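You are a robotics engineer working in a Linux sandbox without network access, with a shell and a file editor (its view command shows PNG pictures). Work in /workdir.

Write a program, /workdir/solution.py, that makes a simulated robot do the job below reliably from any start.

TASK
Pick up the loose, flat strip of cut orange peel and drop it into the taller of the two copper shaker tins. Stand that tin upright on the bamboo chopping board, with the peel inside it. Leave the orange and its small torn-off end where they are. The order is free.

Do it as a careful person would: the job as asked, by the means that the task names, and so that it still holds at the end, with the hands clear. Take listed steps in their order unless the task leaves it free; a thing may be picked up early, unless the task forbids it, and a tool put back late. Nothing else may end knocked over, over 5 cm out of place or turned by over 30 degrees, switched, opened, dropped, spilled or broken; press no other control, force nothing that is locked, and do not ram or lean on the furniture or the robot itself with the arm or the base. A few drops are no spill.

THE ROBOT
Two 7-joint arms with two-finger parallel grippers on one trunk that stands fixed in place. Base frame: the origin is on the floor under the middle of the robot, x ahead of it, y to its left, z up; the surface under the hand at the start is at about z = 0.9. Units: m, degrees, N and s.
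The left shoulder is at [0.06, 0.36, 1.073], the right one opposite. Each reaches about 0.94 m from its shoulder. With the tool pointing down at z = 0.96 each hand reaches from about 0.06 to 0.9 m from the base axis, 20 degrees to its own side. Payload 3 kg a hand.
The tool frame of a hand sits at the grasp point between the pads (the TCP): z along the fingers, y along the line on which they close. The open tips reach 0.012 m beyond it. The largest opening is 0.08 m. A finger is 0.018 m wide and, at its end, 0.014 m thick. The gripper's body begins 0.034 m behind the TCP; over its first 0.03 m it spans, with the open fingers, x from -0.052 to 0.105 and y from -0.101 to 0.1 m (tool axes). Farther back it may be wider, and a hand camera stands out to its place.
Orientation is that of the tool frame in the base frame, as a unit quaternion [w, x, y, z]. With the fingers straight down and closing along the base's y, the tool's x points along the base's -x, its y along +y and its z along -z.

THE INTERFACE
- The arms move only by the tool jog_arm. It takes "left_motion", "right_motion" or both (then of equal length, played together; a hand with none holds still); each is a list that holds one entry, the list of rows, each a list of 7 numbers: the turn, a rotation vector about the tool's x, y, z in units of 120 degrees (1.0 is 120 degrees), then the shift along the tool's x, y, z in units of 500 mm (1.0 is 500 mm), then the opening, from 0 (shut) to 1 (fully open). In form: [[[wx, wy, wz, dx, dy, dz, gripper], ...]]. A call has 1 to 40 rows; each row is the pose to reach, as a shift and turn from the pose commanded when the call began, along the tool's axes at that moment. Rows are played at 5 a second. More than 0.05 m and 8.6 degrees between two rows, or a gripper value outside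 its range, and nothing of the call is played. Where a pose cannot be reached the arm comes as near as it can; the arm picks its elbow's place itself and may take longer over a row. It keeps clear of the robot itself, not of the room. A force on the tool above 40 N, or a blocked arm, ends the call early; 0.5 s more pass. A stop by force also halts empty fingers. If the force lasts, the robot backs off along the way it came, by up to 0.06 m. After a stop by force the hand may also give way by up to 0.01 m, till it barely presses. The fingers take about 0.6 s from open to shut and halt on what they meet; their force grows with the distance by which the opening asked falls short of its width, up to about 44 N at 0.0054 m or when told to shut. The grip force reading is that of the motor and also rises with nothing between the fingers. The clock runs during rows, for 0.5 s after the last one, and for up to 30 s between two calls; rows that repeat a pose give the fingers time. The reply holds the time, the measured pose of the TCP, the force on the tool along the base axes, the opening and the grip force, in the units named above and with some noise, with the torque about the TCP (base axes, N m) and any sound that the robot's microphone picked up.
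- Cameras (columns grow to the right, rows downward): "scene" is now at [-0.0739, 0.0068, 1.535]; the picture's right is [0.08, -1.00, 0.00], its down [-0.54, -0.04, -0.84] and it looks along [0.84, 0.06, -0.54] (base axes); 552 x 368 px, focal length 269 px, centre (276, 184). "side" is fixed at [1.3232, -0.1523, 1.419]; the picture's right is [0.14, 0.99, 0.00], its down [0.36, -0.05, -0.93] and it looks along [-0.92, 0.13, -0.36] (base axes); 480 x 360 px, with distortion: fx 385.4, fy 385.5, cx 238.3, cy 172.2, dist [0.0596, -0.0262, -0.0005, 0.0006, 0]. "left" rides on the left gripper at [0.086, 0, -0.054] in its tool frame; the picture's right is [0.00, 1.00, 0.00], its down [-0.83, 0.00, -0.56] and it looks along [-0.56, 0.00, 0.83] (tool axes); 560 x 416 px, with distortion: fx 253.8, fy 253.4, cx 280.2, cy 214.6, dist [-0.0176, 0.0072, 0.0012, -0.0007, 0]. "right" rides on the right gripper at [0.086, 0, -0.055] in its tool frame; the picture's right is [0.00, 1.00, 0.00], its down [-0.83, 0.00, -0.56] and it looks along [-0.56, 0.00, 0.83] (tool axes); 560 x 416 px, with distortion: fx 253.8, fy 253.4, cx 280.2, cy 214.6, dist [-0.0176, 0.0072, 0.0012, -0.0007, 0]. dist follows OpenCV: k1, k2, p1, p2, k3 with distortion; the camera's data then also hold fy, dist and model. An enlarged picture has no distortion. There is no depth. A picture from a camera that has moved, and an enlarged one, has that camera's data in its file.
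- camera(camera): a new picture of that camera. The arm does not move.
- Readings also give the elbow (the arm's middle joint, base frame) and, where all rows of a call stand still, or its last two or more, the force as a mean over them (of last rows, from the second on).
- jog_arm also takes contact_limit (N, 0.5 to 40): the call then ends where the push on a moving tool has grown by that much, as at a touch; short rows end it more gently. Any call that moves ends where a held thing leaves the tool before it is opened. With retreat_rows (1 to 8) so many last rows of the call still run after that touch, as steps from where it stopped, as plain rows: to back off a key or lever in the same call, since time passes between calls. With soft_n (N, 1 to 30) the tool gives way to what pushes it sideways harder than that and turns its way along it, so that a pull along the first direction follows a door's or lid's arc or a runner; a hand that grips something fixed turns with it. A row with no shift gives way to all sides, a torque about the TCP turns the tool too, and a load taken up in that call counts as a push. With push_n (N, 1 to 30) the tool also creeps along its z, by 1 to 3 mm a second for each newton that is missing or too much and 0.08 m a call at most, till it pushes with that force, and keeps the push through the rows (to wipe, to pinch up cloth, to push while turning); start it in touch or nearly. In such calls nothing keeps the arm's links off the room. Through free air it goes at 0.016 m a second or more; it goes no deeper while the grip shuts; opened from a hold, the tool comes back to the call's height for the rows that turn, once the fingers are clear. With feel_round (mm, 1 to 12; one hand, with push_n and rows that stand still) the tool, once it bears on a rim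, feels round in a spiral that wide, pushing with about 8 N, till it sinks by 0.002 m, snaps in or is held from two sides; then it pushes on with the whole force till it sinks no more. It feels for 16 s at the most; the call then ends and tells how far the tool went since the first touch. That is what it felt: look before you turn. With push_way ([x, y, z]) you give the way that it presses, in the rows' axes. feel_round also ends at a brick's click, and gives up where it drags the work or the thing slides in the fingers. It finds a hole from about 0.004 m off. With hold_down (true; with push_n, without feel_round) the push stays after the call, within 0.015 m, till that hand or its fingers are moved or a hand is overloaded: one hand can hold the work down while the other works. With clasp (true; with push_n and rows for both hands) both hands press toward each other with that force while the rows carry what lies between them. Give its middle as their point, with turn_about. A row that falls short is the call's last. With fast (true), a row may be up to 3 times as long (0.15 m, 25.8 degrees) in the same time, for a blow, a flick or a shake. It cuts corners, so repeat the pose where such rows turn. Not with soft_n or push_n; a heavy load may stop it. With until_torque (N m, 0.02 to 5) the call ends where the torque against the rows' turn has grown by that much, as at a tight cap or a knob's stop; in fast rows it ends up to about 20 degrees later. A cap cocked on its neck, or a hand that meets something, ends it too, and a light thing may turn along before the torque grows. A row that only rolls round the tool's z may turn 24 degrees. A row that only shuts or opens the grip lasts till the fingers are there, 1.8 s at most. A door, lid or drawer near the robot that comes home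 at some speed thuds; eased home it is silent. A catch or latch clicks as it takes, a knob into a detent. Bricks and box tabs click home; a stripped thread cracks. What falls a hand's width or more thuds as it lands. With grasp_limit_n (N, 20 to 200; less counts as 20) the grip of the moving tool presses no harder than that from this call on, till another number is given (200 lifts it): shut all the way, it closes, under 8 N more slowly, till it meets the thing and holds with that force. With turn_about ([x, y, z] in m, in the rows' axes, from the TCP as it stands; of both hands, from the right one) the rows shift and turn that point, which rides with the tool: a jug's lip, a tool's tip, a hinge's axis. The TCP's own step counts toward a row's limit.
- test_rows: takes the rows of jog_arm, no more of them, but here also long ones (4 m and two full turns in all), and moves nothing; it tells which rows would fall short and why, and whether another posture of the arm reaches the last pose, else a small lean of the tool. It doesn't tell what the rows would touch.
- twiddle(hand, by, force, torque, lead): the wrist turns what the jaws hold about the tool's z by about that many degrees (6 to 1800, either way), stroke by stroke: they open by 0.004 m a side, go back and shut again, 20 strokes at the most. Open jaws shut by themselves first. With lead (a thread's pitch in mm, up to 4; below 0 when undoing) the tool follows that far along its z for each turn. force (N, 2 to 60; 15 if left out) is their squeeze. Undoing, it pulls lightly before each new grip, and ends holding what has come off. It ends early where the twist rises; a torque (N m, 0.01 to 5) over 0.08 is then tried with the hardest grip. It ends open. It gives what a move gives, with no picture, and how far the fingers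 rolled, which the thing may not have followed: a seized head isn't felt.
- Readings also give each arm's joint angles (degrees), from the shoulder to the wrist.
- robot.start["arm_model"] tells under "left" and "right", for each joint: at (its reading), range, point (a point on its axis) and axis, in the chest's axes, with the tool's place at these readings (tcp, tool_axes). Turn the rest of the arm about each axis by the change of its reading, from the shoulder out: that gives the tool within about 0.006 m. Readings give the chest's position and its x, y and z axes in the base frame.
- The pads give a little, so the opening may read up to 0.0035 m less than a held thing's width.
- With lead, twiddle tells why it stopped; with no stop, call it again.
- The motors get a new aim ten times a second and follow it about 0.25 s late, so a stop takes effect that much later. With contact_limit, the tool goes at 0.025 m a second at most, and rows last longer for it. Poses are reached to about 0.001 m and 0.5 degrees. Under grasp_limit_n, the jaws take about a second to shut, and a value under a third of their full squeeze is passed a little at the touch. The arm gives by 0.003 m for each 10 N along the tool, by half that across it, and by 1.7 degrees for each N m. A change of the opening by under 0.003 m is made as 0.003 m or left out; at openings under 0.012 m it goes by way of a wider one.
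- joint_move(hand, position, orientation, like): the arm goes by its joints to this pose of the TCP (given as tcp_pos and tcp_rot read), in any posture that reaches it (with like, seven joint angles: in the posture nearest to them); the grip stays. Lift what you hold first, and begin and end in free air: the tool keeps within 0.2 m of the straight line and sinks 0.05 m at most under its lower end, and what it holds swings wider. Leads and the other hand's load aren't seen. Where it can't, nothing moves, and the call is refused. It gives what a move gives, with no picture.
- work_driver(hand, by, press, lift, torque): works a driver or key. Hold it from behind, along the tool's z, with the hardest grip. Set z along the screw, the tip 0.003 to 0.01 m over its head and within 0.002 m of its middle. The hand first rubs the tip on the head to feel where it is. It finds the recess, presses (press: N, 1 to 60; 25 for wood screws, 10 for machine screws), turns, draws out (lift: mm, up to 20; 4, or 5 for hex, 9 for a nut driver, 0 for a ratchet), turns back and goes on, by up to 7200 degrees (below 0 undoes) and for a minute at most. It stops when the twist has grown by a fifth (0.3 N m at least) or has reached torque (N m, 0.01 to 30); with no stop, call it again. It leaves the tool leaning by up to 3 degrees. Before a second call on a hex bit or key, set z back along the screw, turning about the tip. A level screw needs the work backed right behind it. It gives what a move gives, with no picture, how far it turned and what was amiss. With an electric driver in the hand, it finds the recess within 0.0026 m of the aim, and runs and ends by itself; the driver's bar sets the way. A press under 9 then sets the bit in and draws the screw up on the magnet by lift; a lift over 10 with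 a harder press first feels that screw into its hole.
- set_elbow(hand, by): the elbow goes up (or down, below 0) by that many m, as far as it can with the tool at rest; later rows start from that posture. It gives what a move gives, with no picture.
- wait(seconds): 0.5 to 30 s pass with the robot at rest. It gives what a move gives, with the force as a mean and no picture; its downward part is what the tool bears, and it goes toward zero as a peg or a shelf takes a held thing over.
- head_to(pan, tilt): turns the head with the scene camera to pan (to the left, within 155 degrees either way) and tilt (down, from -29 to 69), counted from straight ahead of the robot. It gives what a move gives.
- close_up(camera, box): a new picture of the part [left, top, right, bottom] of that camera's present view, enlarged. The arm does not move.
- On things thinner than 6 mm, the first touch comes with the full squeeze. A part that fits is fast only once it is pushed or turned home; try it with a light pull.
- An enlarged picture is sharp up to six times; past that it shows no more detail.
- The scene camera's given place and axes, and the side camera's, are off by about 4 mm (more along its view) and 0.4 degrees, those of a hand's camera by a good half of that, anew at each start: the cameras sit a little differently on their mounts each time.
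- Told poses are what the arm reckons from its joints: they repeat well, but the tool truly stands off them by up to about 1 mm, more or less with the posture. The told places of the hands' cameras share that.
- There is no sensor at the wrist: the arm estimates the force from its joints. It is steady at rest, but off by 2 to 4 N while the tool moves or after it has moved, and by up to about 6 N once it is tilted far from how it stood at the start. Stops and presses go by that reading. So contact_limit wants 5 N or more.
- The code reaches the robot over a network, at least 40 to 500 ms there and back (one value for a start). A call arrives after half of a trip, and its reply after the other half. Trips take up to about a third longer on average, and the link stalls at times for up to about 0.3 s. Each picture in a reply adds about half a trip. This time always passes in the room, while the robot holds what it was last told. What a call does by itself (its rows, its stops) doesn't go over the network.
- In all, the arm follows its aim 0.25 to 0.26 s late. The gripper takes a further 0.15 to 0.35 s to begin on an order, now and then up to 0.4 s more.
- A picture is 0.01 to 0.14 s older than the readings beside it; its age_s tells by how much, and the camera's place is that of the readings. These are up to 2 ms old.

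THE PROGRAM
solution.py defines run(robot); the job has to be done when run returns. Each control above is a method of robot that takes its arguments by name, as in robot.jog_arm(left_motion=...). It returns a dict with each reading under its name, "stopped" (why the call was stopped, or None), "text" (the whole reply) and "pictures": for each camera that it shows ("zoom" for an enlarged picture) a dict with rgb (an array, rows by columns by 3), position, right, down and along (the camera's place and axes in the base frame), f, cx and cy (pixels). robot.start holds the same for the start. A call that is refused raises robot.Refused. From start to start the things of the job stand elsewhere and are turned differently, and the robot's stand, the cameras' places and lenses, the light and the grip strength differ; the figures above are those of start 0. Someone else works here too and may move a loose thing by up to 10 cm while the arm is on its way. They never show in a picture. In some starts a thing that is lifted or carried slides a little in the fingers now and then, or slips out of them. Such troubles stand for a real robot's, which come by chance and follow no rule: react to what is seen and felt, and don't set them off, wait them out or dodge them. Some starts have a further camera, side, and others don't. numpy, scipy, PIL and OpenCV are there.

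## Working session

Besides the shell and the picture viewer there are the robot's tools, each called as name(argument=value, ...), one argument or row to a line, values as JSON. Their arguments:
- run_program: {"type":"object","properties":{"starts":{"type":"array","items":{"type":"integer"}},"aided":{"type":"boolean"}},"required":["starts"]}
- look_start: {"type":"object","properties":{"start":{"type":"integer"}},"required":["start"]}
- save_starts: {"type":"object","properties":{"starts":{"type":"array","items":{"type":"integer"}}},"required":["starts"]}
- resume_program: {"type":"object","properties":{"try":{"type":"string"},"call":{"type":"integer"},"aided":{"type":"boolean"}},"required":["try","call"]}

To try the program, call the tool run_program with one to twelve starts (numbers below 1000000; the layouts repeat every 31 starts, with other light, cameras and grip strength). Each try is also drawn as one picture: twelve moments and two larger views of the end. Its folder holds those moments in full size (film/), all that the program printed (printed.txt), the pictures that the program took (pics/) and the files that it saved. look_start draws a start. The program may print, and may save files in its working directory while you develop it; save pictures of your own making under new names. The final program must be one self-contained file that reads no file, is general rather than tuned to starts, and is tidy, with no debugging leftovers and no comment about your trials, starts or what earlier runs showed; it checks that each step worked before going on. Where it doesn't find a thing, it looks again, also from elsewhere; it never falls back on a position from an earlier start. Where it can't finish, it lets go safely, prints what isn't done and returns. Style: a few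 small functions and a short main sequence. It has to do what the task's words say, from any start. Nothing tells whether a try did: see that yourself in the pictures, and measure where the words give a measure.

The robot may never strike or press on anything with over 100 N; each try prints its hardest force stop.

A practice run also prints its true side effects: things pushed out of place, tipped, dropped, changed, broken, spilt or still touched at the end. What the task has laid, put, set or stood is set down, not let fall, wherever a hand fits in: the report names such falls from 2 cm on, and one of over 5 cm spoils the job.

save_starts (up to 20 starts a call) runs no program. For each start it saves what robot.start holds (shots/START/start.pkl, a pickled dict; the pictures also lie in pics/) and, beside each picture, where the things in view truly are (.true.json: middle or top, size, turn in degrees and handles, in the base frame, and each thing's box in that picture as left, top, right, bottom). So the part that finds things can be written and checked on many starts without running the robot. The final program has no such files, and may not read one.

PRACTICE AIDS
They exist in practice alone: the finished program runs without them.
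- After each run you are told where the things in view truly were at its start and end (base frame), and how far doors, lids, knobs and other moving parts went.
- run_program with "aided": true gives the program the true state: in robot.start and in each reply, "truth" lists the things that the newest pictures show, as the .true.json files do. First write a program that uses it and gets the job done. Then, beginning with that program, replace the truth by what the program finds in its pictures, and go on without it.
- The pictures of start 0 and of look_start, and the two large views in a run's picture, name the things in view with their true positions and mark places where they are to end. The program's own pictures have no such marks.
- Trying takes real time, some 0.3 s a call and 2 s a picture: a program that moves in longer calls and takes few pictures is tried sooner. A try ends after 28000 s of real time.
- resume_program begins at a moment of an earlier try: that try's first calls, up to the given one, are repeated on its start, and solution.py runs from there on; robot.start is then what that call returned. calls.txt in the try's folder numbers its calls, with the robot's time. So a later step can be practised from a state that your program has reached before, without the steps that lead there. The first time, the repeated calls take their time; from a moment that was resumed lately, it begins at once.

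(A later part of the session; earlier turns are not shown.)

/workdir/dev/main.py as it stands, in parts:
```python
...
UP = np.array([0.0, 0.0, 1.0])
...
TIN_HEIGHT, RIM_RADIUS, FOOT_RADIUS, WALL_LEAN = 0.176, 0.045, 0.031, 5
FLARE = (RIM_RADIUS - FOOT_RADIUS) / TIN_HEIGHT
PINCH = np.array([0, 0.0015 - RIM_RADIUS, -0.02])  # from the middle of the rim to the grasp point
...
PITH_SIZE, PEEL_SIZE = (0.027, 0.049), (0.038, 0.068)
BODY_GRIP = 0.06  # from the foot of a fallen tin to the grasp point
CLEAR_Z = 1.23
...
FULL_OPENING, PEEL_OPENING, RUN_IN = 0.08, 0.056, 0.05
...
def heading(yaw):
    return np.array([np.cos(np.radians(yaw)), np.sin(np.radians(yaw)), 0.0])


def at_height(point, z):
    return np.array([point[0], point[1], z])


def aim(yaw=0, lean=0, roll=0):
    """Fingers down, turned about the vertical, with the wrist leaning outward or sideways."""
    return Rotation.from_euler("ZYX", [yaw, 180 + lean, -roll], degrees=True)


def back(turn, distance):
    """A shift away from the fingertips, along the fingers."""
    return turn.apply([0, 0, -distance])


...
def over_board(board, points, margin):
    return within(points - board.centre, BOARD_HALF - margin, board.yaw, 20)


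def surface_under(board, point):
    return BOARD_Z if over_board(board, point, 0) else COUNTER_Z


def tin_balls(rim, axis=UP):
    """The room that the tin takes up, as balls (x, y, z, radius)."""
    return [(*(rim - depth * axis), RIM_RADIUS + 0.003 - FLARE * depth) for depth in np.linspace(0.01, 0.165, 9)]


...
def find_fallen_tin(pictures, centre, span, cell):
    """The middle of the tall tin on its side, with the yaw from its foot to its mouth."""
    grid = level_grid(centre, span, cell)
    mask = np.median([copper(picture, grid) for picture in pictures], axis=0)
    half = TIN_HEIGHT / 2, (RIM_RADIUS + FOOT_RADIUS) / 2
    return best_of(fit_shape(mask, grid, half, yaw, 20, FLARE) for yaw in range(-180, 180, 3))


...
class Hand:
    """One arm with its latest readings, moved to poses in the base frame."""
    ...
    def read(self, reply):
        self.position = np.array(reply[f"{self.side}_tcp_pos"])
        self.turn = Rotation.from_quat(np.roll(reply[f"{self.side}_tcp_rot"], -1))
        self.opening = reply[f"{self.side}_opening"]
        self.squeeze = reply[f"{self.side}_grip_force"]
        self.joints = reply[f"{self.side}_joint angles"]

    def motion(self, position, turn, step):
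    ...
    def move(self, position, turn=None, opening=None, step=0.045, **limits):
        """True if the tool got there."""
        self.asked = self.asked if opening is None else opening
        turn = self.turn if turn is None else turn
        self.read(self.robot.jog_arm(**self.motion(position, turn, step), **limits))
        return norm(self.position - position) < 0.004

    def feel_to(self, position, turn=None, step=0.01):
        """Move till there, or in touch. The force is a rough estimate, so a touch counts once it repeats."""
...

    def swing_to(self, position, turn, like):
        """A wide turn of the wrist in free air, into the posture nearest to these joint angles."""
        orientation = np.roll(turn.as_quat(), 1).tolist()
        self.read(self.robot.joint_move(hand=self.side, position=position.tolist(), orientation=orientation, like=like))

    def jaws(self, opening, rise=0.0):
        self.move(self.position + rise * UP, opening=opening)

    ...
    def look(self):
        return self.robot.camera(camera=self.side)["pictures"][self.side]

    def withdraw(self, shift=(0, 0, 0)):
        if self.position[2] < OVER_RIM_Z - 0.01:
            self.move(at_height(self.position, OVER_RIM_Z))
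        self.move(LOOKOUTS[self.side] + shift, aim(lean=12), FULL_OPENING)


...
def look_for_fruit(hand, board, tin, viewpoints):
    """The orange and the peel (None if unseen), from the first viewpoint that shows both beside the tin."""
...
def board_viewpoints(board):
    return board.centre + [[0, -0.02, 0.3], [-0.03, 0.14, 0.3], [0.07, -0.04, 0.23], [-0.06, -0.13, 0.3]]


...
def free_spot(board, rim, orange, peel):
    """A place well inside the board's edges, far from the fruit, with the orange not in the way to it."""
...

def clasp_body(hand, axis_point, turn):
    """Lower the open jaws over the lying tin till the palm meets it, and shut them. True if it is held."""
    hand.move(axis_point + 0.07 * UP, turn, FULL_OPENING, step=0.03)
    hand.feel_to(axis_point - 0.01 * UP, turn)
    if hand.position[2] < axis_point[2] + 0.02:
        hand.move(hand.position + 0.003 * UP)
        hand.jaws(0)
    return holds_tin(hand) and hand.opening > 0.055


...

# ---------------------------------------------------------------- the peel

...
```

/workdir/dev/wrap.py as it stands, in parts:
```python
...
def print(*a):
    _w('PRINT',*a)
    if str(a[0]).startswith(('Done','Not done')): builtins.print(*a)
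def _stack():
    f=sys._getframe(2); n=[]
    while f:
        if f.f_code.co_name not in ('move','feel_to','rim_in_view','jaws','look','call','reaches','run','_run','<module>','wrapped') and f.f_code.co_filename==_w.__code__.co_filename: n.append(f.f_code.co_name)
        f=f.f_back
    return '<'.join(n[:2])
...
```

```bash
cd /workdir/dev; python - <<'E'
s=open('main.py').read()
def rep(a,b):
    global s
    assert a in s,a
    s=s.replace(a,b,1)
rep('''    half = TIN_HEIGHT / 2, (RIM_RADIUS + FOOT_RADIUS) / 2
''','''    half = TIN_HEIGHT / 2 + 0.009, MEAN_RADIUS  # seen from above, the round ends add to its length
''')
rep('FLARE = (RIM_RADIUS - FOOT_RADIUS) / TIN_HEIGHT','MEAN_RADIUS, FLARE = (RIM_RADIUS + FOOT_RADIUS) / 2, (RIM_RADIUS - FOOT_RADIUS) / TIN_HEIGHT')
old=s[s.index('    def swing_to('):s.index('    def jaws(')]
rep(old,'')
rep('''        self.joints = reply[f"{self.side}_joint angles"]
''','')
old=s[s.index('def clasp_body('):s.index('# ---------------------------------------------------------------- the peel')]
rep(old,'''def holds_body(hand):
    return hand.asked == 0 and hand.opening > 0.055


def clasp_body(hand, axis_point, turn):
    """Lower the open jaws over the lying tin till the palm meets it, and shut them. True if it is held."""
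    hand.move(axis_point + 0.07 * UP, turn, FULL_OPENING, step=0.03)
    hand.feel_to(axis_point - 0.01 * UP, turn)
    if hand.position[2] < axis_point[2] + 0.02:
        hand.jaws(0, rise=0.001)
    return holds_body(hand)


def grip_fallen_tin(hand, board, tin):
    """Take the tin round its body, with its mouth under the hand's camera. True if it is held.

    On the crowded counter it is first drawn back by its foot, toward the free place that it fell from.
    """
    hand.move(at_height(tin.centre, CLEAR_Z) + [0.04, 0, 0], aim(lean=15))
    height = surface_under(board, tin.centre) + MEAN_RADIUS
    tin = find_fallen_tin([hand.look()], at_height(tin.centre, height), 0.15, 0.0015)
    if tin.score < 0.6:
        return False
    turn = aim(tin.yaw + 180)
    body = tin.centre + (BODY_GRIP - TIN_HEIGHT / 2) * (heading(tin.yaw) + FLARE * UP)
    draw = (0 if over_board(board, tin.centre, 0) else 0.015 - BODY_GRIP) * heading(tin.yaw)
    for midway in (aim(90), turn):
        hand.move(at_height(body + draw, CLEAR_Z), midway)
    if draw.any():
        if not clasp_body(hand, body + draw, turn):
            return False
        hand.feel_to(hand.position + draw, turn)
        hand.jaws(FULL_OPENING)
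    return clasp_body(hand, body + draw, turn)


def stand_fallen_tin(left, right, board, tin):
    """Lift the tin over the other things, turn it upright and stand it on the board with a level hand."""
    axis, level = heading(tin.yaw), aim(170, 90 - WALL_LEAN)
    fruit = look_for_fruit(left, board, tin_balls(tin.centre + TIN_HEIGHT / 2 * axis, axis), board_viewpoints(board))
    spot = free_spot(board, board.centre - [0.3, 0.1, 0], *fruit)
    left.withdraw([0, 0.15, 0])
    if grip_fallen_tin(right, board, tin):
        legs = [(right.position + 0.02 * UP, right.turn), (at_height(right.position, CLEAR_Z), right.turn),
                (at_height(spot, CLEAR_Z), aim(90)), (at_height(spot, CLEAR_Z - 0.08), level),
                (spot + (BODY_GRIP + 0.03) * UP, level)]
        if all(right.move(*leg, step=0.03) and holds_body(right) for leg in legs):
            right.feel_to(spot + (BODY_GRIP - 0.015) * UP, level, step=0.004)
    right.jaws(FULL_OPENING)
    right.move(right.position + back(right.turn, 0.07), step=0.02)
    right.move(at_height(right.position, CLEAR_Z))
    right.move(right.position, aim(90))


''')
rep('BODY_GRIP = 0.06 ','BODY_GRIP = 0.065 ')
open('main.py','w').write(s)
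w=open('wrap.py').read()
w=w.replace("'<genexpr>',","").replace("('move','feel_to',","('<genexpr>','move','feel_to',")
open('wrap.py','w').write(w)
E
cat > topple.py <<'E'

# ======== practice prelude: push the tin over, then run the program up to the end of the first recovery
_DIRS=[-90,0,-115,90,-60,30,-135,60,-30,115,-75,-105]
_run2=run
class _Stop(Exception): pass
def peel_is_inside(*a): raise _Stop()
def run(robot):
    h=Hand(robot,'right')
    T=[t for t in robot.start['truth'] if t['name'].startswith('large')][0]
    c=np.array(T['centre']); d=_DIRS[int(abs(T['yaw']))%len(_DIRS)]
    builtins.print('push toward',d)
    p=at_height(c,1.075)+0.02*heading(d)
    h.move(p+0.16*UP,aim(),0.0); h.move(p,aim()); h.move(p+0.1*heading(d),step=0.015); h.move(h.position+0.15*UP); h.withdraw()
    robot.wait(seconds=3)
    robot.start.update({k:v for k,v in robot.wait(seconds=0.5).items() if k.startswith(('left_','right_'))})
    try: _run2(robot)
    except _Stop: builtins.print('stood')
E
cd ..; cat dev/main.py dev/wrap.py dev/topple.py > solution.py; python -c "import ast;ast.parse(open('solution.py').read())"
```

```text
(no output)
```

run_program(
  starts=[1,2,3,4,5,6,7,8],
  aided=true,
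)

```text
start 1: the program ran to its end; ended at 104 s after 46 calls; force stops 0; side effects: none; picture: runs/029_start1/film.png
truly, at the start (base frame, m): orange peel middle [0.651, 0.202, 0.923]; large copper shaker tin middle [0.482, -0.128, 0.988], turned 29.0 degrees; chopping board top [0.578, 0.193, 0.918], turned 88.0 degrees; cork stopper middle [0.7, -0.089, 1.158], turned 129.0 degrees; cork stopper middle [0.804, -0.158, 1.158], turned 142.0 degrees; bitters cap middle [0.62, -0.095, 1.062], turned 112.0 degrees; rye whiskey bottle middle [0.7, -0.089, 1.029], turned 129.0 degrees; bitters bottle middle [0.62, -0.095, 0.984], turned 112.0 degrees; gilt glass mug middle [0.637, -0.294, 0.946], turned 18.0 degrees; wheat whiskey bottle middle [0.804, -0.158, 1.029], turned 142.0 degrees; tall copper jigger middle [0.6, -0.465, 0.961], turned 90.0 degrees; gilt rocks glass middle [0.485, -0.4, 0.946], turned 110.0 degrees; half-lifted orange peel middle [0.618, 0.213, 0.968], turned 90.0 degrees
truly, at the end (base frame, m): orange peel middle [0.651, 0.202, 0.923]; large copper shaker tin middle [0.502, 0.095, 1.007], turned -31.0 degrees; chopping board top [0.578, 0.193, 0.918], turned 88.0 degrees; cork stopper middle [0.7, -0.089, 1.158], turned 129.0 degrees; half-lifted orange peel middle [0.618, 0.213, 0.968], turned 90.0 degrees; part-peeled orange middle [0.591, 0.238, 0.955], turned 90.0 degrees; bitters cap middle [0.623, -0.1, 1.062], turned 114.0 degrees; cork stopper middle [0.804, -0.158, 1.158], turned 142.0 degrees; bamboo chopping board middle [0.578, 0.193, 0.909], turned 88.0 degrees; tall copper jigger middle [0.6, -0.465, 0.961], turned 90.0 degrees; gilt glass mug middle [0.637, -0.294, 0.946], turned 18.0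 degrees; gilt rocks glass middle [0.485, -0.4, 0.946], turned 110.0 degrees; bitters bottle middle [0.623, -0.1, 0.984], turned 114.0 degrees; small copper shaker tin middle [0.475, -0.515, 0.964], turned 90.0 degrees; rye whiskey bottle middle [0.7, -0.089, 1.029], turned 129.0 degrees; black muddler middle [0.59, -0.575, 1.004], turned 90.0 degrees
push toward 30
stood

start 2: the program ran to its end; ended at 108 s after 46 calls; force stops 0; side effects: orange end was pushed out of place; picture: runs/029_start2/film.png
truly, at the start (base frame, m): orange peel middle [0.701, 0.102, 0.923]; large copper shaker tin middle [0.526, -0.247, 0.988], turned -31.0 degrees; chopping board top [0.628, 0.093, 0.918], turned 88.0 degrees; cork stopper middle [0.75, -0.189, 1.158], turned 129.0 degrees; bitters cap middle [0.67, -0.195, 1.062], turned 112.0 degrees; cork stopper middle [0.854, -0.258, 1.158], turned 142.0 degrees; bitters bottle middle [0.67, -0.195, 0.984], turned 112.0 degrees; half-lifted orange peel middle [0.668, 0.113, 0.968], turned 90.0 degrees; part-peeled orange middle [0.641, 0.138, 0.955], turned 90.0 degrees; rye whiskey bottle middle [0.75, -0.189, 1.029], turned 129.0 degrees
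truly, at the end (base frame, m): orange peel middle [0.701, 0.102, 0.923]; large copper shaker tin middle [0.55, -0.004, 1.007], turned -48.0 degrees; chopping board top [0.628, 0.093, 0.918], turned 88.0 degrees; cork stopper middle [0.75, -0.189, 1.158], turned 129.0 degrees; bitters cap middle [0.672, -0.196, 1.062], turned 113.0 degrees; part-peeled orange middle [0.641, 0.138, 0.955], turned 90.0 degrees; half-lifted orange peel middle [0.668, 0.113, 0.968], turned 90.0 degrees; cork stopper middle [0.854, -0.258, 1.158], turned 142.0 degrees; syrup pump middle [0.588, 0.6, 1.08], slid to -0.0 (shut 0.0, open 0.013); bitters bottle middle [0.672, -0.196, 0.984], turned 113.0 degrees; bamboo chopping board middle [0.628, 0.093, 0.909], turned 88.0 degrees; rye whiskey bottle middle [0.75, -0.189, 1.029], turned 129.0 degrees; gilt glass mug middle [0.684, -0.403, 0.946], turned 24.0 degrees; gilt rocks glass middle [0.535, -0.5, 0.946], turned 110.0 degrees
truly, parts that move: syrup pump slides from 0 (shut) to 13 (open) mm: -0 at the start, -0 to -0 on the way, -0 at the end
push toward 60
stood

start 3: the program ran to its end; ended at 93 s after 46 calls; force stops 1, the hardest at 40 N; side effects: none; picture: runs/029_start3/film.png
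truly, at the start (base frame, m): orange peel middle [0.701, 0.151, 0.923]; large copper shaker tin middle [0.542, -0.257, 0.988], turned 82.0 degrees; chopping board top [0.628, 0.142, 0.918], turned 88.0 degrees; cork stopper middle [0.75, -0.139, 1.158], turned 129.0 degrees; bitters cap middle [0.67, -0.146, 1.062], turned 112.0 degrees; half-lifted orange peel middle [0.668, 0.163, 0.968], turned 90.0 degrees; part-peeled orange middle [0.641, 0.187, 0.955], turned 90.0 degrees; cork stopper middle [0.854, -0.209, 1.158], turned 142.0 degrees; bitters bottle middle [0.67, -0.146, 0.984], turned 112.0 degrees; gilt rocks glass middle [0.535, -0.45, 0.946], turned 110.0 degrees; bamboo chopping board middle [0.628, 0.142, 0.909], turned 88.0 degrees; gilt glass mug middle [0.686, -0.344, 0.946], turned 18.0 degrees; rye whiskey bottle middle [0.75, -0.139, 1.029], turned 129.0 degrees; tall copper jigger middle [0.65, -0.515, 0.961], turned 90.0 degrees; small copper shaker tin middle [0.525, -0.565, 0.964], turned 90.0 degrees
truly, at the end (base frame, m): orange peel middle [0.701, 0.151, 0.923]; large copper shaker tin middle [0.54, 0.054, 1.007], turned 158.0 degrees; chopping board top [0.628, 0.142, 0.918], turned 88.0 degrees; cork stopper middle [0.75, -0.139, 1.158], turned 129.0 degrees; bitters cap middle [0.67, -0.146, 1.062], turned 112.0 degrees; part-peeled orange middle [0.641, 0.187, 0.955], turned 90.0 degrees; half-lifted orange peel middle [0.668, 0.163, 0.968], turned 90.0 degrees; cork stopper middle [0.854, -0.209, 1.158], turned 142.0 degrees; bamboo chopping board middle [0.628, 0.142, 0.909], turned 88.0 degrees; bitters bottle middle [0.67, -0.146, 0.984], turned 112.0 degrees; gilt rocks glass middle [0.534, -0.451, 0.946], turned 110.0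 degrees; gilt glass mug middle [0.686, -0.345, 0.946], turned 19.0 degrees; syrup pump middle [0.588, 0.65, 1.08], slid to -0.0 (shut 0.0, open 0.013); rye whiskey bottle middle [0.75, -0.139, 1.029], turned 129.0 degrees; tall copper jigger middle [0.65, -0.515, 0.961], turned 90.0 degrees
truly, parts that move: syrup pump slides from 0 (shut) to 13 (open) mm: -0 at the start, -0 to -0 on the way, -0 at the end
push toward -75
stood

start 4: the program ran to its end; ended at 97 s after 46 calls; force stops 0; side effects: none; picture: runs/029_start4/film.png
truly, at the start (base frame, m): orange peel middle [0.701, 0.201, 0.923]; large copper shaker tin middle [0.496, -0.201, 0.988], turned 121.0 degrees; chopping board top [0.628, 0.192, 0.918], turned 88.0 degrees; cork stopper middle [0.75, -0.089, 1.158], turned 129.0 degrees; bitters cap middle [0.67, -0.096, 1.062], turned 112.0 degrees; half-lifted orange peel middle [0.668, 0.213, 0.968], turned 90.0 degrees
truly, at the end (base frame, m): orange peel middle [0.701, 0.201, 0.923]; large copper shaker tin middle [0.546, 0.094, 1.007], turned 106.0 degrees; chopping board top [0.628, 0.192, 0.918], turned 88.0 degrees; part-peeled orange middle [0.641, 0.237, 0.955], turned 90.0 degrees; half-lifted orange peel middle [0.668, 0.213, 0.968], turned 90.0 degrees; cork stopper middle [0.75, -0.089, 1.158], turned 129.0 degrees; bitters cap middle [0.67, -0.096, 1.062], turned 112.0 degrees; bamboo chopping board middle [0.628, 0.192, 0.909], turned 88.0 degrees; cork stopper middle [0.854, -0.159, 1.158], turned 142.0 degrees; gilt rocks glass middle [0.535, -0.4, 0.946], turned 110.0 degrees; tall copper jigger middle [0.65, -0.465, 0.961], turned 90.0 degrees; small copper shaker tin middle [0.525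, -0.515, 0.964], turned 90.0 degrees; gilt glass mug middle [0.686, -0.294, 0.946], turned 18.0 degrees; bitters bottle middle [0.67, -0.096, 0.984], turned 112.0 degrees
push toward 0
stood

start 5: the program ran to its end; ended at 40 s after 25 calls; force stops 0; side effects: tin large tipped; picture: runs/029_start5/film.png
truly, at the start (base frame, m): orange peel middle [0.701, 0.152, 0.923]; large copper shaker tin middle [0.511, -0.251, 0.988], turned 165.0 degrees; chopping board top [0.628, 0.143, 0.918], turned 88.0 degrees; cork stopper middle [0.75, -0.139, 1.158], turned 129.0 degrees; bitters cap middle [0.67, -0.145, 1.062], turned 112.0 degrees; cork stopper middle [0.854, -0.208, 1.158], turned 142.0 degrees; gilt rocks glass middle [0.535, -0.45, 0.946], turned 110.0 degrees; gilt glass mug middle [0.687, -0.344, 0.946], turned 18.0 degrees; tall copper jigger middle [0.65, -0.515, 0.961], turned 90.0 degrees; small copper shaker tin middle [0.525, -0.565, 0.964], turned 90.0 degrees; bitters bottle middle [0.67, -0.145, 0.984], turned 112.0 degrees; half-lifted orange peel middle [0.668, 0.163, 0.968], turned 90.0 degrees; rye whiskey bottle middle [0.75, -0.139, 1.029], turned 129.0 degrees; part-peeled orange middle [0.641, 0.188, 0.955], turned 90.0 degrees; black muddler middle [0.64, -0.625, 1.004], turned 90.0 degrees
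truly, at the end (base frame, m): orange peel middle [0.701, 0.152, 0.923]; large copper shaker tin middle [0.173, 0.366, 0.038], turned -51.0 degrees; chopping board top [0.628, 0.143, 0.918], turned 88.0 degrees; cork stopper middle [0.75, -0.139, 1.158], turned 129.0 degrees; bitters cap middle [0.67, -0.145, 1.062], turned 112.0 degrees; part-peeled orange middle [0.641, 0.188, 0.955], turned 90.0 degrees; half-lifted orange peel middle [0.668, 0.163, 0.968], turned 90.0 degrees; cork stopper middle [0.854, -0.208, 1.158], turned 142.0 degrees; bamboo chopping board middle [0.628, 0.143, 0.909], turned 88.0 degrees; bitters bottle middle [0.67, -0.145, 0.984], turned 112.0 degrees; gilt rocks glass middle [0.535, -0.45, 0.946], turned 110.0 degrees; gilt glass mug middle [0.687, -0.344, 0.946], turned 18.0 degrees; syrup pump middle [0.588, 0.65, 1.08], slid to -0.0 (shut 0.0, open 0.013); rye whiskey bottle middle [0.75, -0.139, 1.029], turned 129.0 degrees; tall copper jigger middle [0.65, -0.515, 0.961], turned 90.0 degrees
truly, parts that move: syrup pump slides from 0 (shut) to 13 (open) mm: -0 at the start, -0 to -0 on the way, -0 at the end
push toward 115
Not done: the tin is not on the board and the peel is not in it (the tall tin was not found).

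start 6: the program ran to its end; ended at 94 s after 46 calls; force stops 1, the hardest at 40 N; side effects: none; picture: runs/029_start6/film.png
truly, at the start (base frame, m): orange peel middle [0.701, 0.102, 0.923]; large copper shaker tin middle [0.562, -0.21, 0.988], turned -95.0 degrees; chopping board top [0.628, 0.093, 0.918], turned 88.0 degrees; cork stopper middle [0.75, -0.189, 1.158], turned 129.0 degrees; bitters cap middle [0.67, -0.195, 1.062], turned 112.0 degrees; part-peeled orange middle [0.641, 0.138, 0.955], turned 90.0 degrees; half-lifted orange peel middle [0.668, 0.113, 0.968], turned 90.0 degrees; cork stopper middle [0.854, -0.258, 1.158], turned 142.0 degrees; bamboo chopping board middle [0.628, 0.093, 0.909], turned 88.0 degrees; syrup pump middle [0.588, 0.6, 1.08], slid to -0.0 (shut 0.0, open 0.013); bitters bottle middle [0.67, -0.195, 0.984], turned 112.0 degrees
truly, at the end (base frame, m): orange peel middle [0.701, 0.102, 0.923]; large copper shaker tin middle [0.55, 0.0, 1.007], turned 3.0 degrees; chopping board top [0.628, 0.093, 0.918], turned 88.0 degrees; cork stopper middle [0.75, -0.189, 1.158], turned 129.0 degrees; bitters cap middle [0.67, -0.195, 1.062], turned 112.0 degrees; part-peeled orange middle [0.641, 0.138, 0.955], turned 90.0 degrees; half-lifted orange peel middle [0.668, 0.113, 0.968], turned 90.0 degrees; cork stopper middle [0.854, -0.258, 1.158], turned 142.0 degrees; syrup pump middle [0.588, 0.6, 1.08], slid to -0.0 (shut 0.0, open 0.013); bitters bottle middle [0.67, -0.195, 0.984], turned 112.0 degrees; bamboo chopping board middle [0.628, 0.093, 0.909], turned 88.0 degrees; rye whiskey bottle middle [0.75, -0.189, 1.029], turned 129.0 degrees; gilt glass mug middle [0.687, -0.394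, 0.946], turned 18.0 degrees; gilt rocks glass middle [0.535, -0.5, 0.946], turned 110.0 degrees
truly, parts that move: syrup pump slides from 0 (shut) to 13 (open) mm: -0 at the start, -0 to -0 on the way, -0 at the end
push toward -105
stood

start 7: the program ran to its end; ended at 473 s after 200 calls; force stops 0; side effects: tin large tipped; picture: runs/029_start7/film.png
truly, at the start (base frame, m): orange peel middle [0.651, 0.201, 0.923]; large copper shaker tin middle [0.477, -0.2, 0.988], turned -166.0 degrees; chopping board top [0.578, 0.192, 0.918], turned 88.0 degrees; cork stopper middle [0.7, -0.089, 1.158], turned 129.0 degrees; bitters cap middle [0.62, -0.096, 1.062], turned 112.0 degrees; cork stopper middle [0.804, -0.159, 1.158], turned 142.0 degrees; bitters bottle middle [0.62, -0.096, 0.984], turned 112.0 degrees; half-lifted orange peel middle [0.618, 0.213, 0.968], turned 90.0 degrees; rye whiskey bottle middle [0.7, -0.089, 1.029], turned 129.0 degrees; part-peeled orange middle [0.591, 0.237, 0.955], turned 90.0 degrees
truly, at the end (base frame, m): orange peel middle [0.651, 0.201, 0.923]; large copper shaker tin middle [0.552, -0.227, 0.938], turned 92.0 degrees; chopping board top [0.578, 0.192, 0.918], turned 88.0 degrees; cork stopper middle [0.7, -0.089, 1.158], turned 129.0 degrees; half-lifted orange peel middle [0.618, 0.213, 0.968], turned 90.0 degrees; part-peeled orange middle [0.591, 0.237, 0.955], turned 90.0 degrees; bitters cap middle [0.62, -0.096, 1.062], turned 112.0 degrees; cork stopper middle [0.804, -0.159, 1.158], turned 142.0 degrees; bamboo chopping board middle [0.578, 0.192, 0.909], turned 88.0 degrees; tall copper jigger middle [0.6, -0.465, 0.961], turned 90.0 degrees; gilt glass mug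 middle [0.638, -0.296, 0.946], turned 15.0 degrees; gilt rocks glass middle [0.485, -0.4, 0.946], turned 110.0 degrees; bitters bottle middle [0.62, -0.096, 0.984], turned 112.0 degrees; small copper shaker tin middle [0.475, -0.515, 0.964], turned 90.0 degrees; rye whiskey bottle middle [0.7, -0.089, 1.029], turned 129.0 degrees; black muddler middle [0.59, -0.575, 1.004], turned 90.0 degrees
truly, parts that move: syrup pump slides from 0 (shut) to 13 (open) mm: -0 at the start, -0 to -0 on the way, -0 at the end
push toward -75
Not done: the tin is not on the board and the peel is not in it (the tries are used up).

start 8: the program ran to its end; ended at 97 s after 46 calls; force stops 0; side effects: none; picture: runs/029_start8/film.png
truly, at the start (base frame, m): orange peel middle [0.701, 0.152, 0.923]; large copper shaker tin middle [0.561, -0.21, 0.988], turned -120.0 degrees; chopping board top [0.628, 0.143, 0.918], turned 88.0 degrees; cork stopper middle [0.75, -0.139, 1.158], turned 129.0 degrees; bitters cap middle [0.67, -0.145, 1.062], turned 112.0 degrees; part-peeled orange middle [0.641, 0.188, 0.955], turned 90.0 degrees; half-lifted orange peel middle [0.668, 0.163, 0.968], turned 90.0 degrees; cork stopper middle [0.854, -0.208, 1.158], turned 142.0 degrees; bamboo chopping board middle [0.628, 0.143, 0.909], turned 88.0 degrees; bitters bottle middle [0.67, -0.145, 0.984], turned 112.0 degrees
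truly, at the end (base frame, m): orange peel middle [0.701, 0.153, 0.923]; large copper shaker tin middle [0.544, 0.048, 1.007], turned -49.0 degrees; chopping board top [0.628, 0.145, 0.918], turned 87.0 degrees; cork stopper middle [0.75, -0.139, 1.158], turned 129.0 degrees; bitters cap middle [0.673, -0.147, 1.062], turned 108.0 degrees; part-peeled orange middle [0.641, 0.189, 0.955], turned 90.0 degrees; half-lifted orange peel middle [0.668, 0.165, 0.968], turned 90.0 degrees; cork stopper middle [0.854, -0.208, 1.158], turned 142.0 degrees; bamboo chopping board middle [0.628, 0.145, 0.909], turned 87.0 degrees; bitters bottle middle [0.673, -0.147, 0.984], turned 108.0 degrees; gilt rocks glass middle [0.535, -0.45, 0.946], turned 110.0 degrees; gilt glass mug middle [0.687, -0.344, 0.946], turned 18.0 degrees; syrup pump middle [0.588, 0.65, 1.08], slid to -0.0 (shut 0.0, open 0.013); rye whiskey bottle middle [0.75, -0.139, 1.029], turned 129.0 degrees; tall copper jigger middle [0.65, -0.515, 0.961], turned 90.0 degrees
truly, parts that move: syrup pump slides from 0 (shut) to 13 (open) mm: -0 at the start, -0 to -0 on the way, -0 at the end
push toward -90
stood
```

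```bash
cd /workdir; cat > dev/lg.sh <<'E'
#!/bin/bash
# compact log: lg.sh RUN 'sed-range' [extra exclude]
grep -v -E "find_board|picture|find_orange|find_peel|withdraw|look_for|head_to${3:+|$3}" /workdir/runs/$1/out.txt | sed -E 's/<(stand|grip)_fallen_tin//; s/ right t / t/; s/large copper shaker //; s/stopped in row ([0-9]+) \((right|left) hand\): (the )?/STOP\1 /; s/force on the tool //; s/ +/ /g; s/stops so far.*//' | cut -c1-${W:-190} | sed -n "$2"
E
chmod +x dev/lg.sh; for s in 1 2 3 4 6 8; do echo == $s; W=175 dev/lg.sh 029_start$s '1,60p' 'find_rim|free_spot' | grep -E 'find_fallen|TRUTH|stand_fallen|STOP.*passed' | sed -E 's/F \[[^]]*\]//; s/\[[-0-9., ]{36,}\]//' | head -34 | grep -v -E 'o 0.0(8|79)[0-9]* 0.[0-9] *$'; done | cut -c1-140 | head -150
```

```text
== 1
 find_fallen_tin [ 0.576 -0.062 0.945] 33 0.73
 find_fallen_tin [ 0.5745 -0.056 0.938 ] 39 0.77
 TRUTH tin [0.573, -0.053, 0.947] -> [0.535, -0.084, 0.939] 86
 TRUTH torn orange end [0.532, -0.016, 0.917] -> [0.529, -0.015, 0.917] 0
 TRUTH bitters bottle [0.622, -0.097, 0.984] -> [0.622, -0.1, 0.984] 0
 TRUTH bitters cap [0.622, -0.097, 1.062] -> [0.622, -0.1, 1.062] 0
 TRUTH tin [0.538, -0.085, 0.938] -> [0.538, -0.085, 0.959] 85
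24 stand_fallen_tin t65.7 [0.5179, -0.102, 0.9604]  o 0.072 32.9  
 TRUTH tin [0.538, -0.085, 0.959] -> [0.538, -0.086, 1.228] 85
25 stand_fallen_tin t69.2 [0.5174, -0.1031, 1.2295]  o 0.072 32.8  
 TRUTH tin [0.538, -0.086, 1.228] -> [0.499, 0.071, 1.23] 86
26 stand_fallen_tin t74.9 [0.4977, 0.0971, 1.2313]  o 0.072 32.9  
 TRUTH tin [0.499, 0.071, 1.23] -> [0.503, 0.097, 1.176] 3
27 stand_fallen_tin t79.7 [0.4984, 0.097, 1.1497]  o 0.072 33.1  
 TRUTH tin [0.503, 0.097, 1.176] -> [0.503, 0.097, 1.039] 3
28 stand_fallen_tin t81.8 [0.4981, 0.0965, 1.0131]  o 0.072 32.9  
 TRUTH tin [0.503, 0.097, 1.039] -> [0.503, 0.097, 1.008] 1
29 stand_fallen_tin t85.1 [0.4981, 0.0972, 0.9809]  o 0.0718 32.3  STOP13 change
30 stand_fallen_tin t86.4 [0.4982, 0.0973, 0.9804]  o 0.0718 31.4  STOP3 changed
 TRUTH tin [0.503, 0.097, 1.007] -> [0.502, 0.095, 1.007] 0
== 2
 find_fallen_tin [ 0.591 -0.215 0.945] 81 0.7
 find_fallen_tin [ 0.597 -0.2135 0.938 ] 78 0.85
 TRUTH tin [0.596, -0.216, 0.938] -> [0.585, -0.264, 0.937] 85
 TRUTH gilt glass mug [0.687, -0.394, 0.946] -> [0.684, -0.403, 0.946] 0
 TRUTH tin [0.586, -0.264, 0.938] -> [0.586, -0.265, 0.958] 85
24 stand_fallen_tin t69.1 [0.5811, -0.2847, 0.9604]  o 0.0737 21.4  
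 TRUTH tin [0.586, -0.265, 0.958] -> [0.587, -0.264, 1.228] 85
25 stand_fallen_tin t72.6 [0.582, -0.2848, 1.2305]  o 0.0737 22.0  
 TRUTH tin [0.587, -0.264, 1.228] -> [0.547, -0.024, 1.227] 86
26 stand_fallen_tin t79.6 [0.5466, -0.0022, 1.2294]  o 0.0737 21.7  
 TRUTH tin [0.547, -0.024, 1.227] -> [0.55, -0.005, 1.171] 2
27 stand_fallen_tin t84.4 [0.5455, -0.004, 1.1497]  o 0.0737 22.1  
 TRUTH tin [0.55, -0.005, 1.171] -> [0.551, -0.004, 1.034] 1
28 stand_fallen_tin t86.5 [0.5468, -0.0035, 1.0128]  o 0.0737 22.0  
 TRUTH tin [0.551, -0.004, 1.034] -> [0.551, -0.004, 1.007] 1
29 stand_fallen_tin t89.5 [0.547, -0.0035, 0.9857]  o 0.0735 21.8  STOP12 change
30 stand_fallen_tin t90.8 [0.5463, -0.0029, 0.9852]  o 0.0735 22.0  STOP3 changed
== 3
 find_fallen_tin [ 0.597 -0.335 0.945] -63 0.8
 find_fallen_tin [ 0.5805 -0.3305 0.938 ] -84 0.63
 TRUTH tin [0.585, -0.331, 0.971] -> [0.569, -0.313, 0.937] 85
 TRUTH gilt glass mug [0.688, -0.344, 0.946] -> [0.686, -0.345, 0.946] 0
15 clasp_body t42.2 [0.5731, -0.2579, 0.9341]  o 0.0801 0.1  STOP12 passed 
 TRUTH tin [0.569, -0.313, 0.937] -> [0.575, -0.315, 0.938] 85
 TRUTH tin [0.575, -0.315, 0.938] -> [0.57, -0.266, 0.938] 85
 TRUTH tin [0.569, -0.265, 0.937] -> [0.574, -0.265, 0.937] 85
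 TRUTH tin [0.574, -0.265, 0.938] -> [0.574, -0.265, 0.959] 85
24 stand_fallen_tin t58.6 [0.5733, -0.2578, 0.9632]  o 0.0761 36.0  
 TRUTH tin [0.574, -0.265, 0.959] -> [0.574, -0.266, 1.225] 85
25 stand_fallen_tin t62.0 [0.5738, -0.2582, 1.2302]  o 0.0761 35.5  
 TRUTH tin [0.574, -0.266, 1.225] -> [0.545, 0.042, 1.224] 85
26 stand_fallen_tin t65.7 [0.5451, 0.0491, 1.2292]  o 0.0761 35.9  
 TRUTH tin [0.545, 0.042, 1.224] -> [0.552, 0.049, 1.157] 4
27 stand_fallen_tin t70.5 [0.5464, 0.0497, 1.1498]  o 0.0761 35.9  
 TRUTH tin [0.552, 0.049, 1.157] -> [0.551, 0.048, 1.021] 4
28 stand_fallen_tin t72.5 [0.5457, 0.049, 1.0139]  o 0.0761 35.6  
 TRUTH tin [0.551, 0.048, 1.021] -> [0.552, 0.048, 1.008] 3
29 stand_fallen_tin t74.8 [0.5462, 0.0493, 1.0007]  o 0.0759 35.6  STOP9 changed 
30 stand_fallen_tin t76.2 [0.5463, 0.0495, 1.0006]  o 0.0759 35.6  STOP4 changed 
 TRUTH tin [0.552, 0.048, 1.008] -> [0.552, 0.05, 1.008] 2
 TRUTH tin [0.552, 0.05, 1.008] -> [0.54, 0.054, 1.007] 0
== 4
 find_fallen_tin [ 0.606 -0.191 0.945] -3 0.83
 find_fallen_tin [ 0.5985 -0.2 0.938 ] 0 0.75
 TRUTH tin [0.598, -0.202, 0.938] -> [0.599, -0.196, 0.937] 85
 TRUTH tin [0.599, -0.196, 0.937] -> [0.599, -0.198, 0.938] 85
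 TRUTH tin [0.599, -0.198, 0.938] -> [0.55, -0.198, 0.938] 85
 TRUTH tin [0.55, -0.198, 0.937] -> [0.55, -0.2, 0.938] 85
 TRUTH tin [0.55, -0.2, 0.938] -> [0.551, -0.2, 0.958] 85
24 stand_fallen_tin t61.5 [0.5261, -0.2001, 0.9596]  o 0.0729 33.8  
 TRUTH tin [0.551, -0.2, 0.958] -> [0.549, -0.199, 1.229] 85
25 stand_fallen_tin t64.9 [0.5248, -0.1992, 1.2301]  o 0.0729 34.0  
 TRUTH tin [0.549, -0.199, 1.229] -> [0.543, 0.072, 1.229] 86
26 stand_fallen_tin t68.9 [0.5423, 0.097, 1.2299]  o 0.0729 33.7  
 TRUTH tin [0.543, 0.072, 1.229] -> [0.546, 0.096, 1.174] 2
27 stand_fallen_tin t73.7 [0.5419, 0.0964, 1.1493]  o 0.0729 33.2  
 TRUTH tin [0.546, 0.096, 1.174] -> [0.546, 0.097, 1.037] 2
28 stand_fallen_tin t75.7 [0.5417, 0.097, 1.0121]  o 0.0729 34.0  
 TRUTH tin [0.546, 0.097, 1.037] -> [0.546, 0.096, 1.007] 2
29 stand_fallen_tin t78.8 [0.5422, 0.097, 0.9824]  o 0.0729 34.1  STOP13 change
30 stand_fallen_tin t80.1 [0.5421, 0.0969, 0.9824]  o 0.0729 33.9  STOP3 changed
 TRUTH tin [0.546, 0.096, 1.007] -> [0.546, 0.094, 1.007] 0
== 6
 find_fallen_tin [ 0.534 -0.308 0.945] -102 0.83
 find_fallen_tin [ 0.534 -0.3095 0.938 ] -105 0.83
15 clasp_body t43.2 [0.5533, -0.2393, 0.9309]  o 0.08 0.0  STOP13 passed 
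 TRUTH tin [0.535, -0.308, 0.938] -> [0.548, -0.259, 0.938] 85
 TRUTH bitters bottle [0.67, -0.195, 0.984] -> [0.676, -0.169, 0.987] 18
 TRUTH bitters cap [0.67, -0.195, 1.062] -> [0.681, -0.146, 1.061] 18
 TRUTH bitters bottle [0.676, -0.169, 0.987] -> [0.67, -0.195, 0.984] 0
 TRUTH bitters cap [0.68, -0.147, 1.061] -> [0.67, -0.195, 1.062] 0
 TRUTH tin [0.547, -0.26, 0.938] -> [0.547, -0.26, 0.958] 85
24 stand_fallen_tin t60.1 [0.5524, -0.239, 0.96]  o 0.0735 20.9  
 TRUTH tin [0.547, -0.26, 0.958] -> [0.547, -0.259, 1.228] 85
25 stand_fallen_tin t63.5 [0.5523, -0.2383, 1.2298]  o 0.0735 21.0  
 TRUTH tin [0.547, -0.259, 1.228] -> [0.547, -0.02, 1.228] 85
26 stand_fallen_tin t66.5 [0.547, 0.0014, 1.2299]  o 0.0735 20.8  
 TRUTH tin [0.547, -0.02, 1.228] -> [0.55, 0.0, 1.171] 0
27 stand_fallen_tin t71.3 [0.5458, 0.001, 1.1492]  o 0.0735 21.4  
 TRUTH tin [0.55, 0.0, 1.171] -> [0.55, 0.0, 1.035] 1
28 stand_fallen_tin t73.3 [0.546, 0.0006, 1.0136]  o 0.0735 20.9  
 TRUTH tin [0.55, 0.0, 1.035] -> [0.55, 0.0, 1.007] 0
29 stand_fallen_tin t76.4 [0.5465, 0.0004, 0.9852]  o 0.0735 20.8  STOP13 change 
30 stand_fallen_tin t77.7 [0.5462, 0.0004, 0.985]  o 0.0735 20.6  STOP4 changed 
== 8
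 find_fallen_tin [ 0.561 -0.161 0.945] -93 0.83
 find_fallen_tin [ 0.561 -0.1715 0.938 ] -96 0.88
 TRUTH tin [0.561, -0.174, 0.938] -> [0.565, -0.174, 0.937] 85
 TRUTH bitters bottle [0.67, -0.145, 0.984] -> [0.674, -0.151, 0.986] 4
 TRUTH bitters cap [0.67, -0.145, 1.062] -> [0.677, -0.156, 1.063] 4
 TRUTH tin [0.565, -0.174, 0.937] -> [0.563, -0.174, 0.937] 85
 TRUTH tin [0.563, -0.174, 0.937] -> [0.564, -0.162, 0.937] 85
 TRUTH torn orange end [0.582, -0.067, 0.917] -> [0.584, -0.056, 0.917] 0
 TRUTH bitters bottle [0.674, -0.151, 0.986] -> [0.672, -0.146, 0.984] 0
 TRUTH bitters cap [0.677, -0.156, 1.063] -> [0.672, -0.146, 1.062] 0
 TRUTH torn orange end [0.584, -0.056, 0.917] -> [0.584, -0.054, 0.917] 0
 TRUTH bamboo chopping board [0.628, 0.143, 0.909] -> [0.628, 0.145, 0.909] 0
 TRUTH bitters bottle [0.672, -0.146, 0.984] -> [0.675, -0.151, 0.986] 4
 TRUTH bitters cap [0.672, -0.146, 1.062] -> [0.677, -0.156, 1.063] 4
 TRUTH tin [0.564, -0.162, 0.938] -> [0.564, -0.162, 0.951] 94
 TRUTH bitters cap [0.677, -0.155, 1.063] -> [0.676, -0.153, 1.063] 3
25 stand_fallen_tin t62.6 [0.5684, -0.0988, 0.9543]  o 0.0663 21.8  
 TRUTH tin [0.564, -0.162, 0.951] -> [0.565, -0.162, 1.222] 98
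 TRUTH bitters cap [0.676, -0.153, 1.063] -> [0.673, -0.147, 1.062] 0
 TRUTH bitters bottle [0.675, -0.15, 0.985] -> [0.673, -0.147, 0.984] 0
26 stand_fallen_tin t66.2 [0.5698, -0.0992, 1.2295]  o 0.0663 22.2  
 TRUTH tin [0.565, -0.162, 1.222] -> [0.547, -0.014, 1.222] 98
27 stand_fallen_tin t68.5 [0.5457, 0.0492, 1.2294]  o 0.0663 21.5  
 TRUTH tin [0.547, -0.014, 1.222] -> [0.559, 0.048, 1.211] 13
28 stand_fallen_tin t73.3 [0.546, 0.0488, 1.1501]  o 0.0663 21.8  
 TRUTH tin [0.559, 0.048, 1.211] -> [0.559, 0.048, 1.073] 14
29 stand_fallen_tin t75.4 [0.5459, 0.0493, 1.0127]  o 0.0663 21.7  
 TRUTH tin [0.559, 0.048, 1.073] -> [0.559, 0.048, 1.029] 14
30 stand_fallen_tin t79.4 [0.546, 0.049, 0.9682]  o 0.0663 22.1  
 TRUTH tin [0.559, 0.048, 1.029] -> [0.55, 0.048, 1.009] 5
 TRUTH tin [0.55, 0.048, 1.009] -> [0.544, 0.048, 1.007] 0
```

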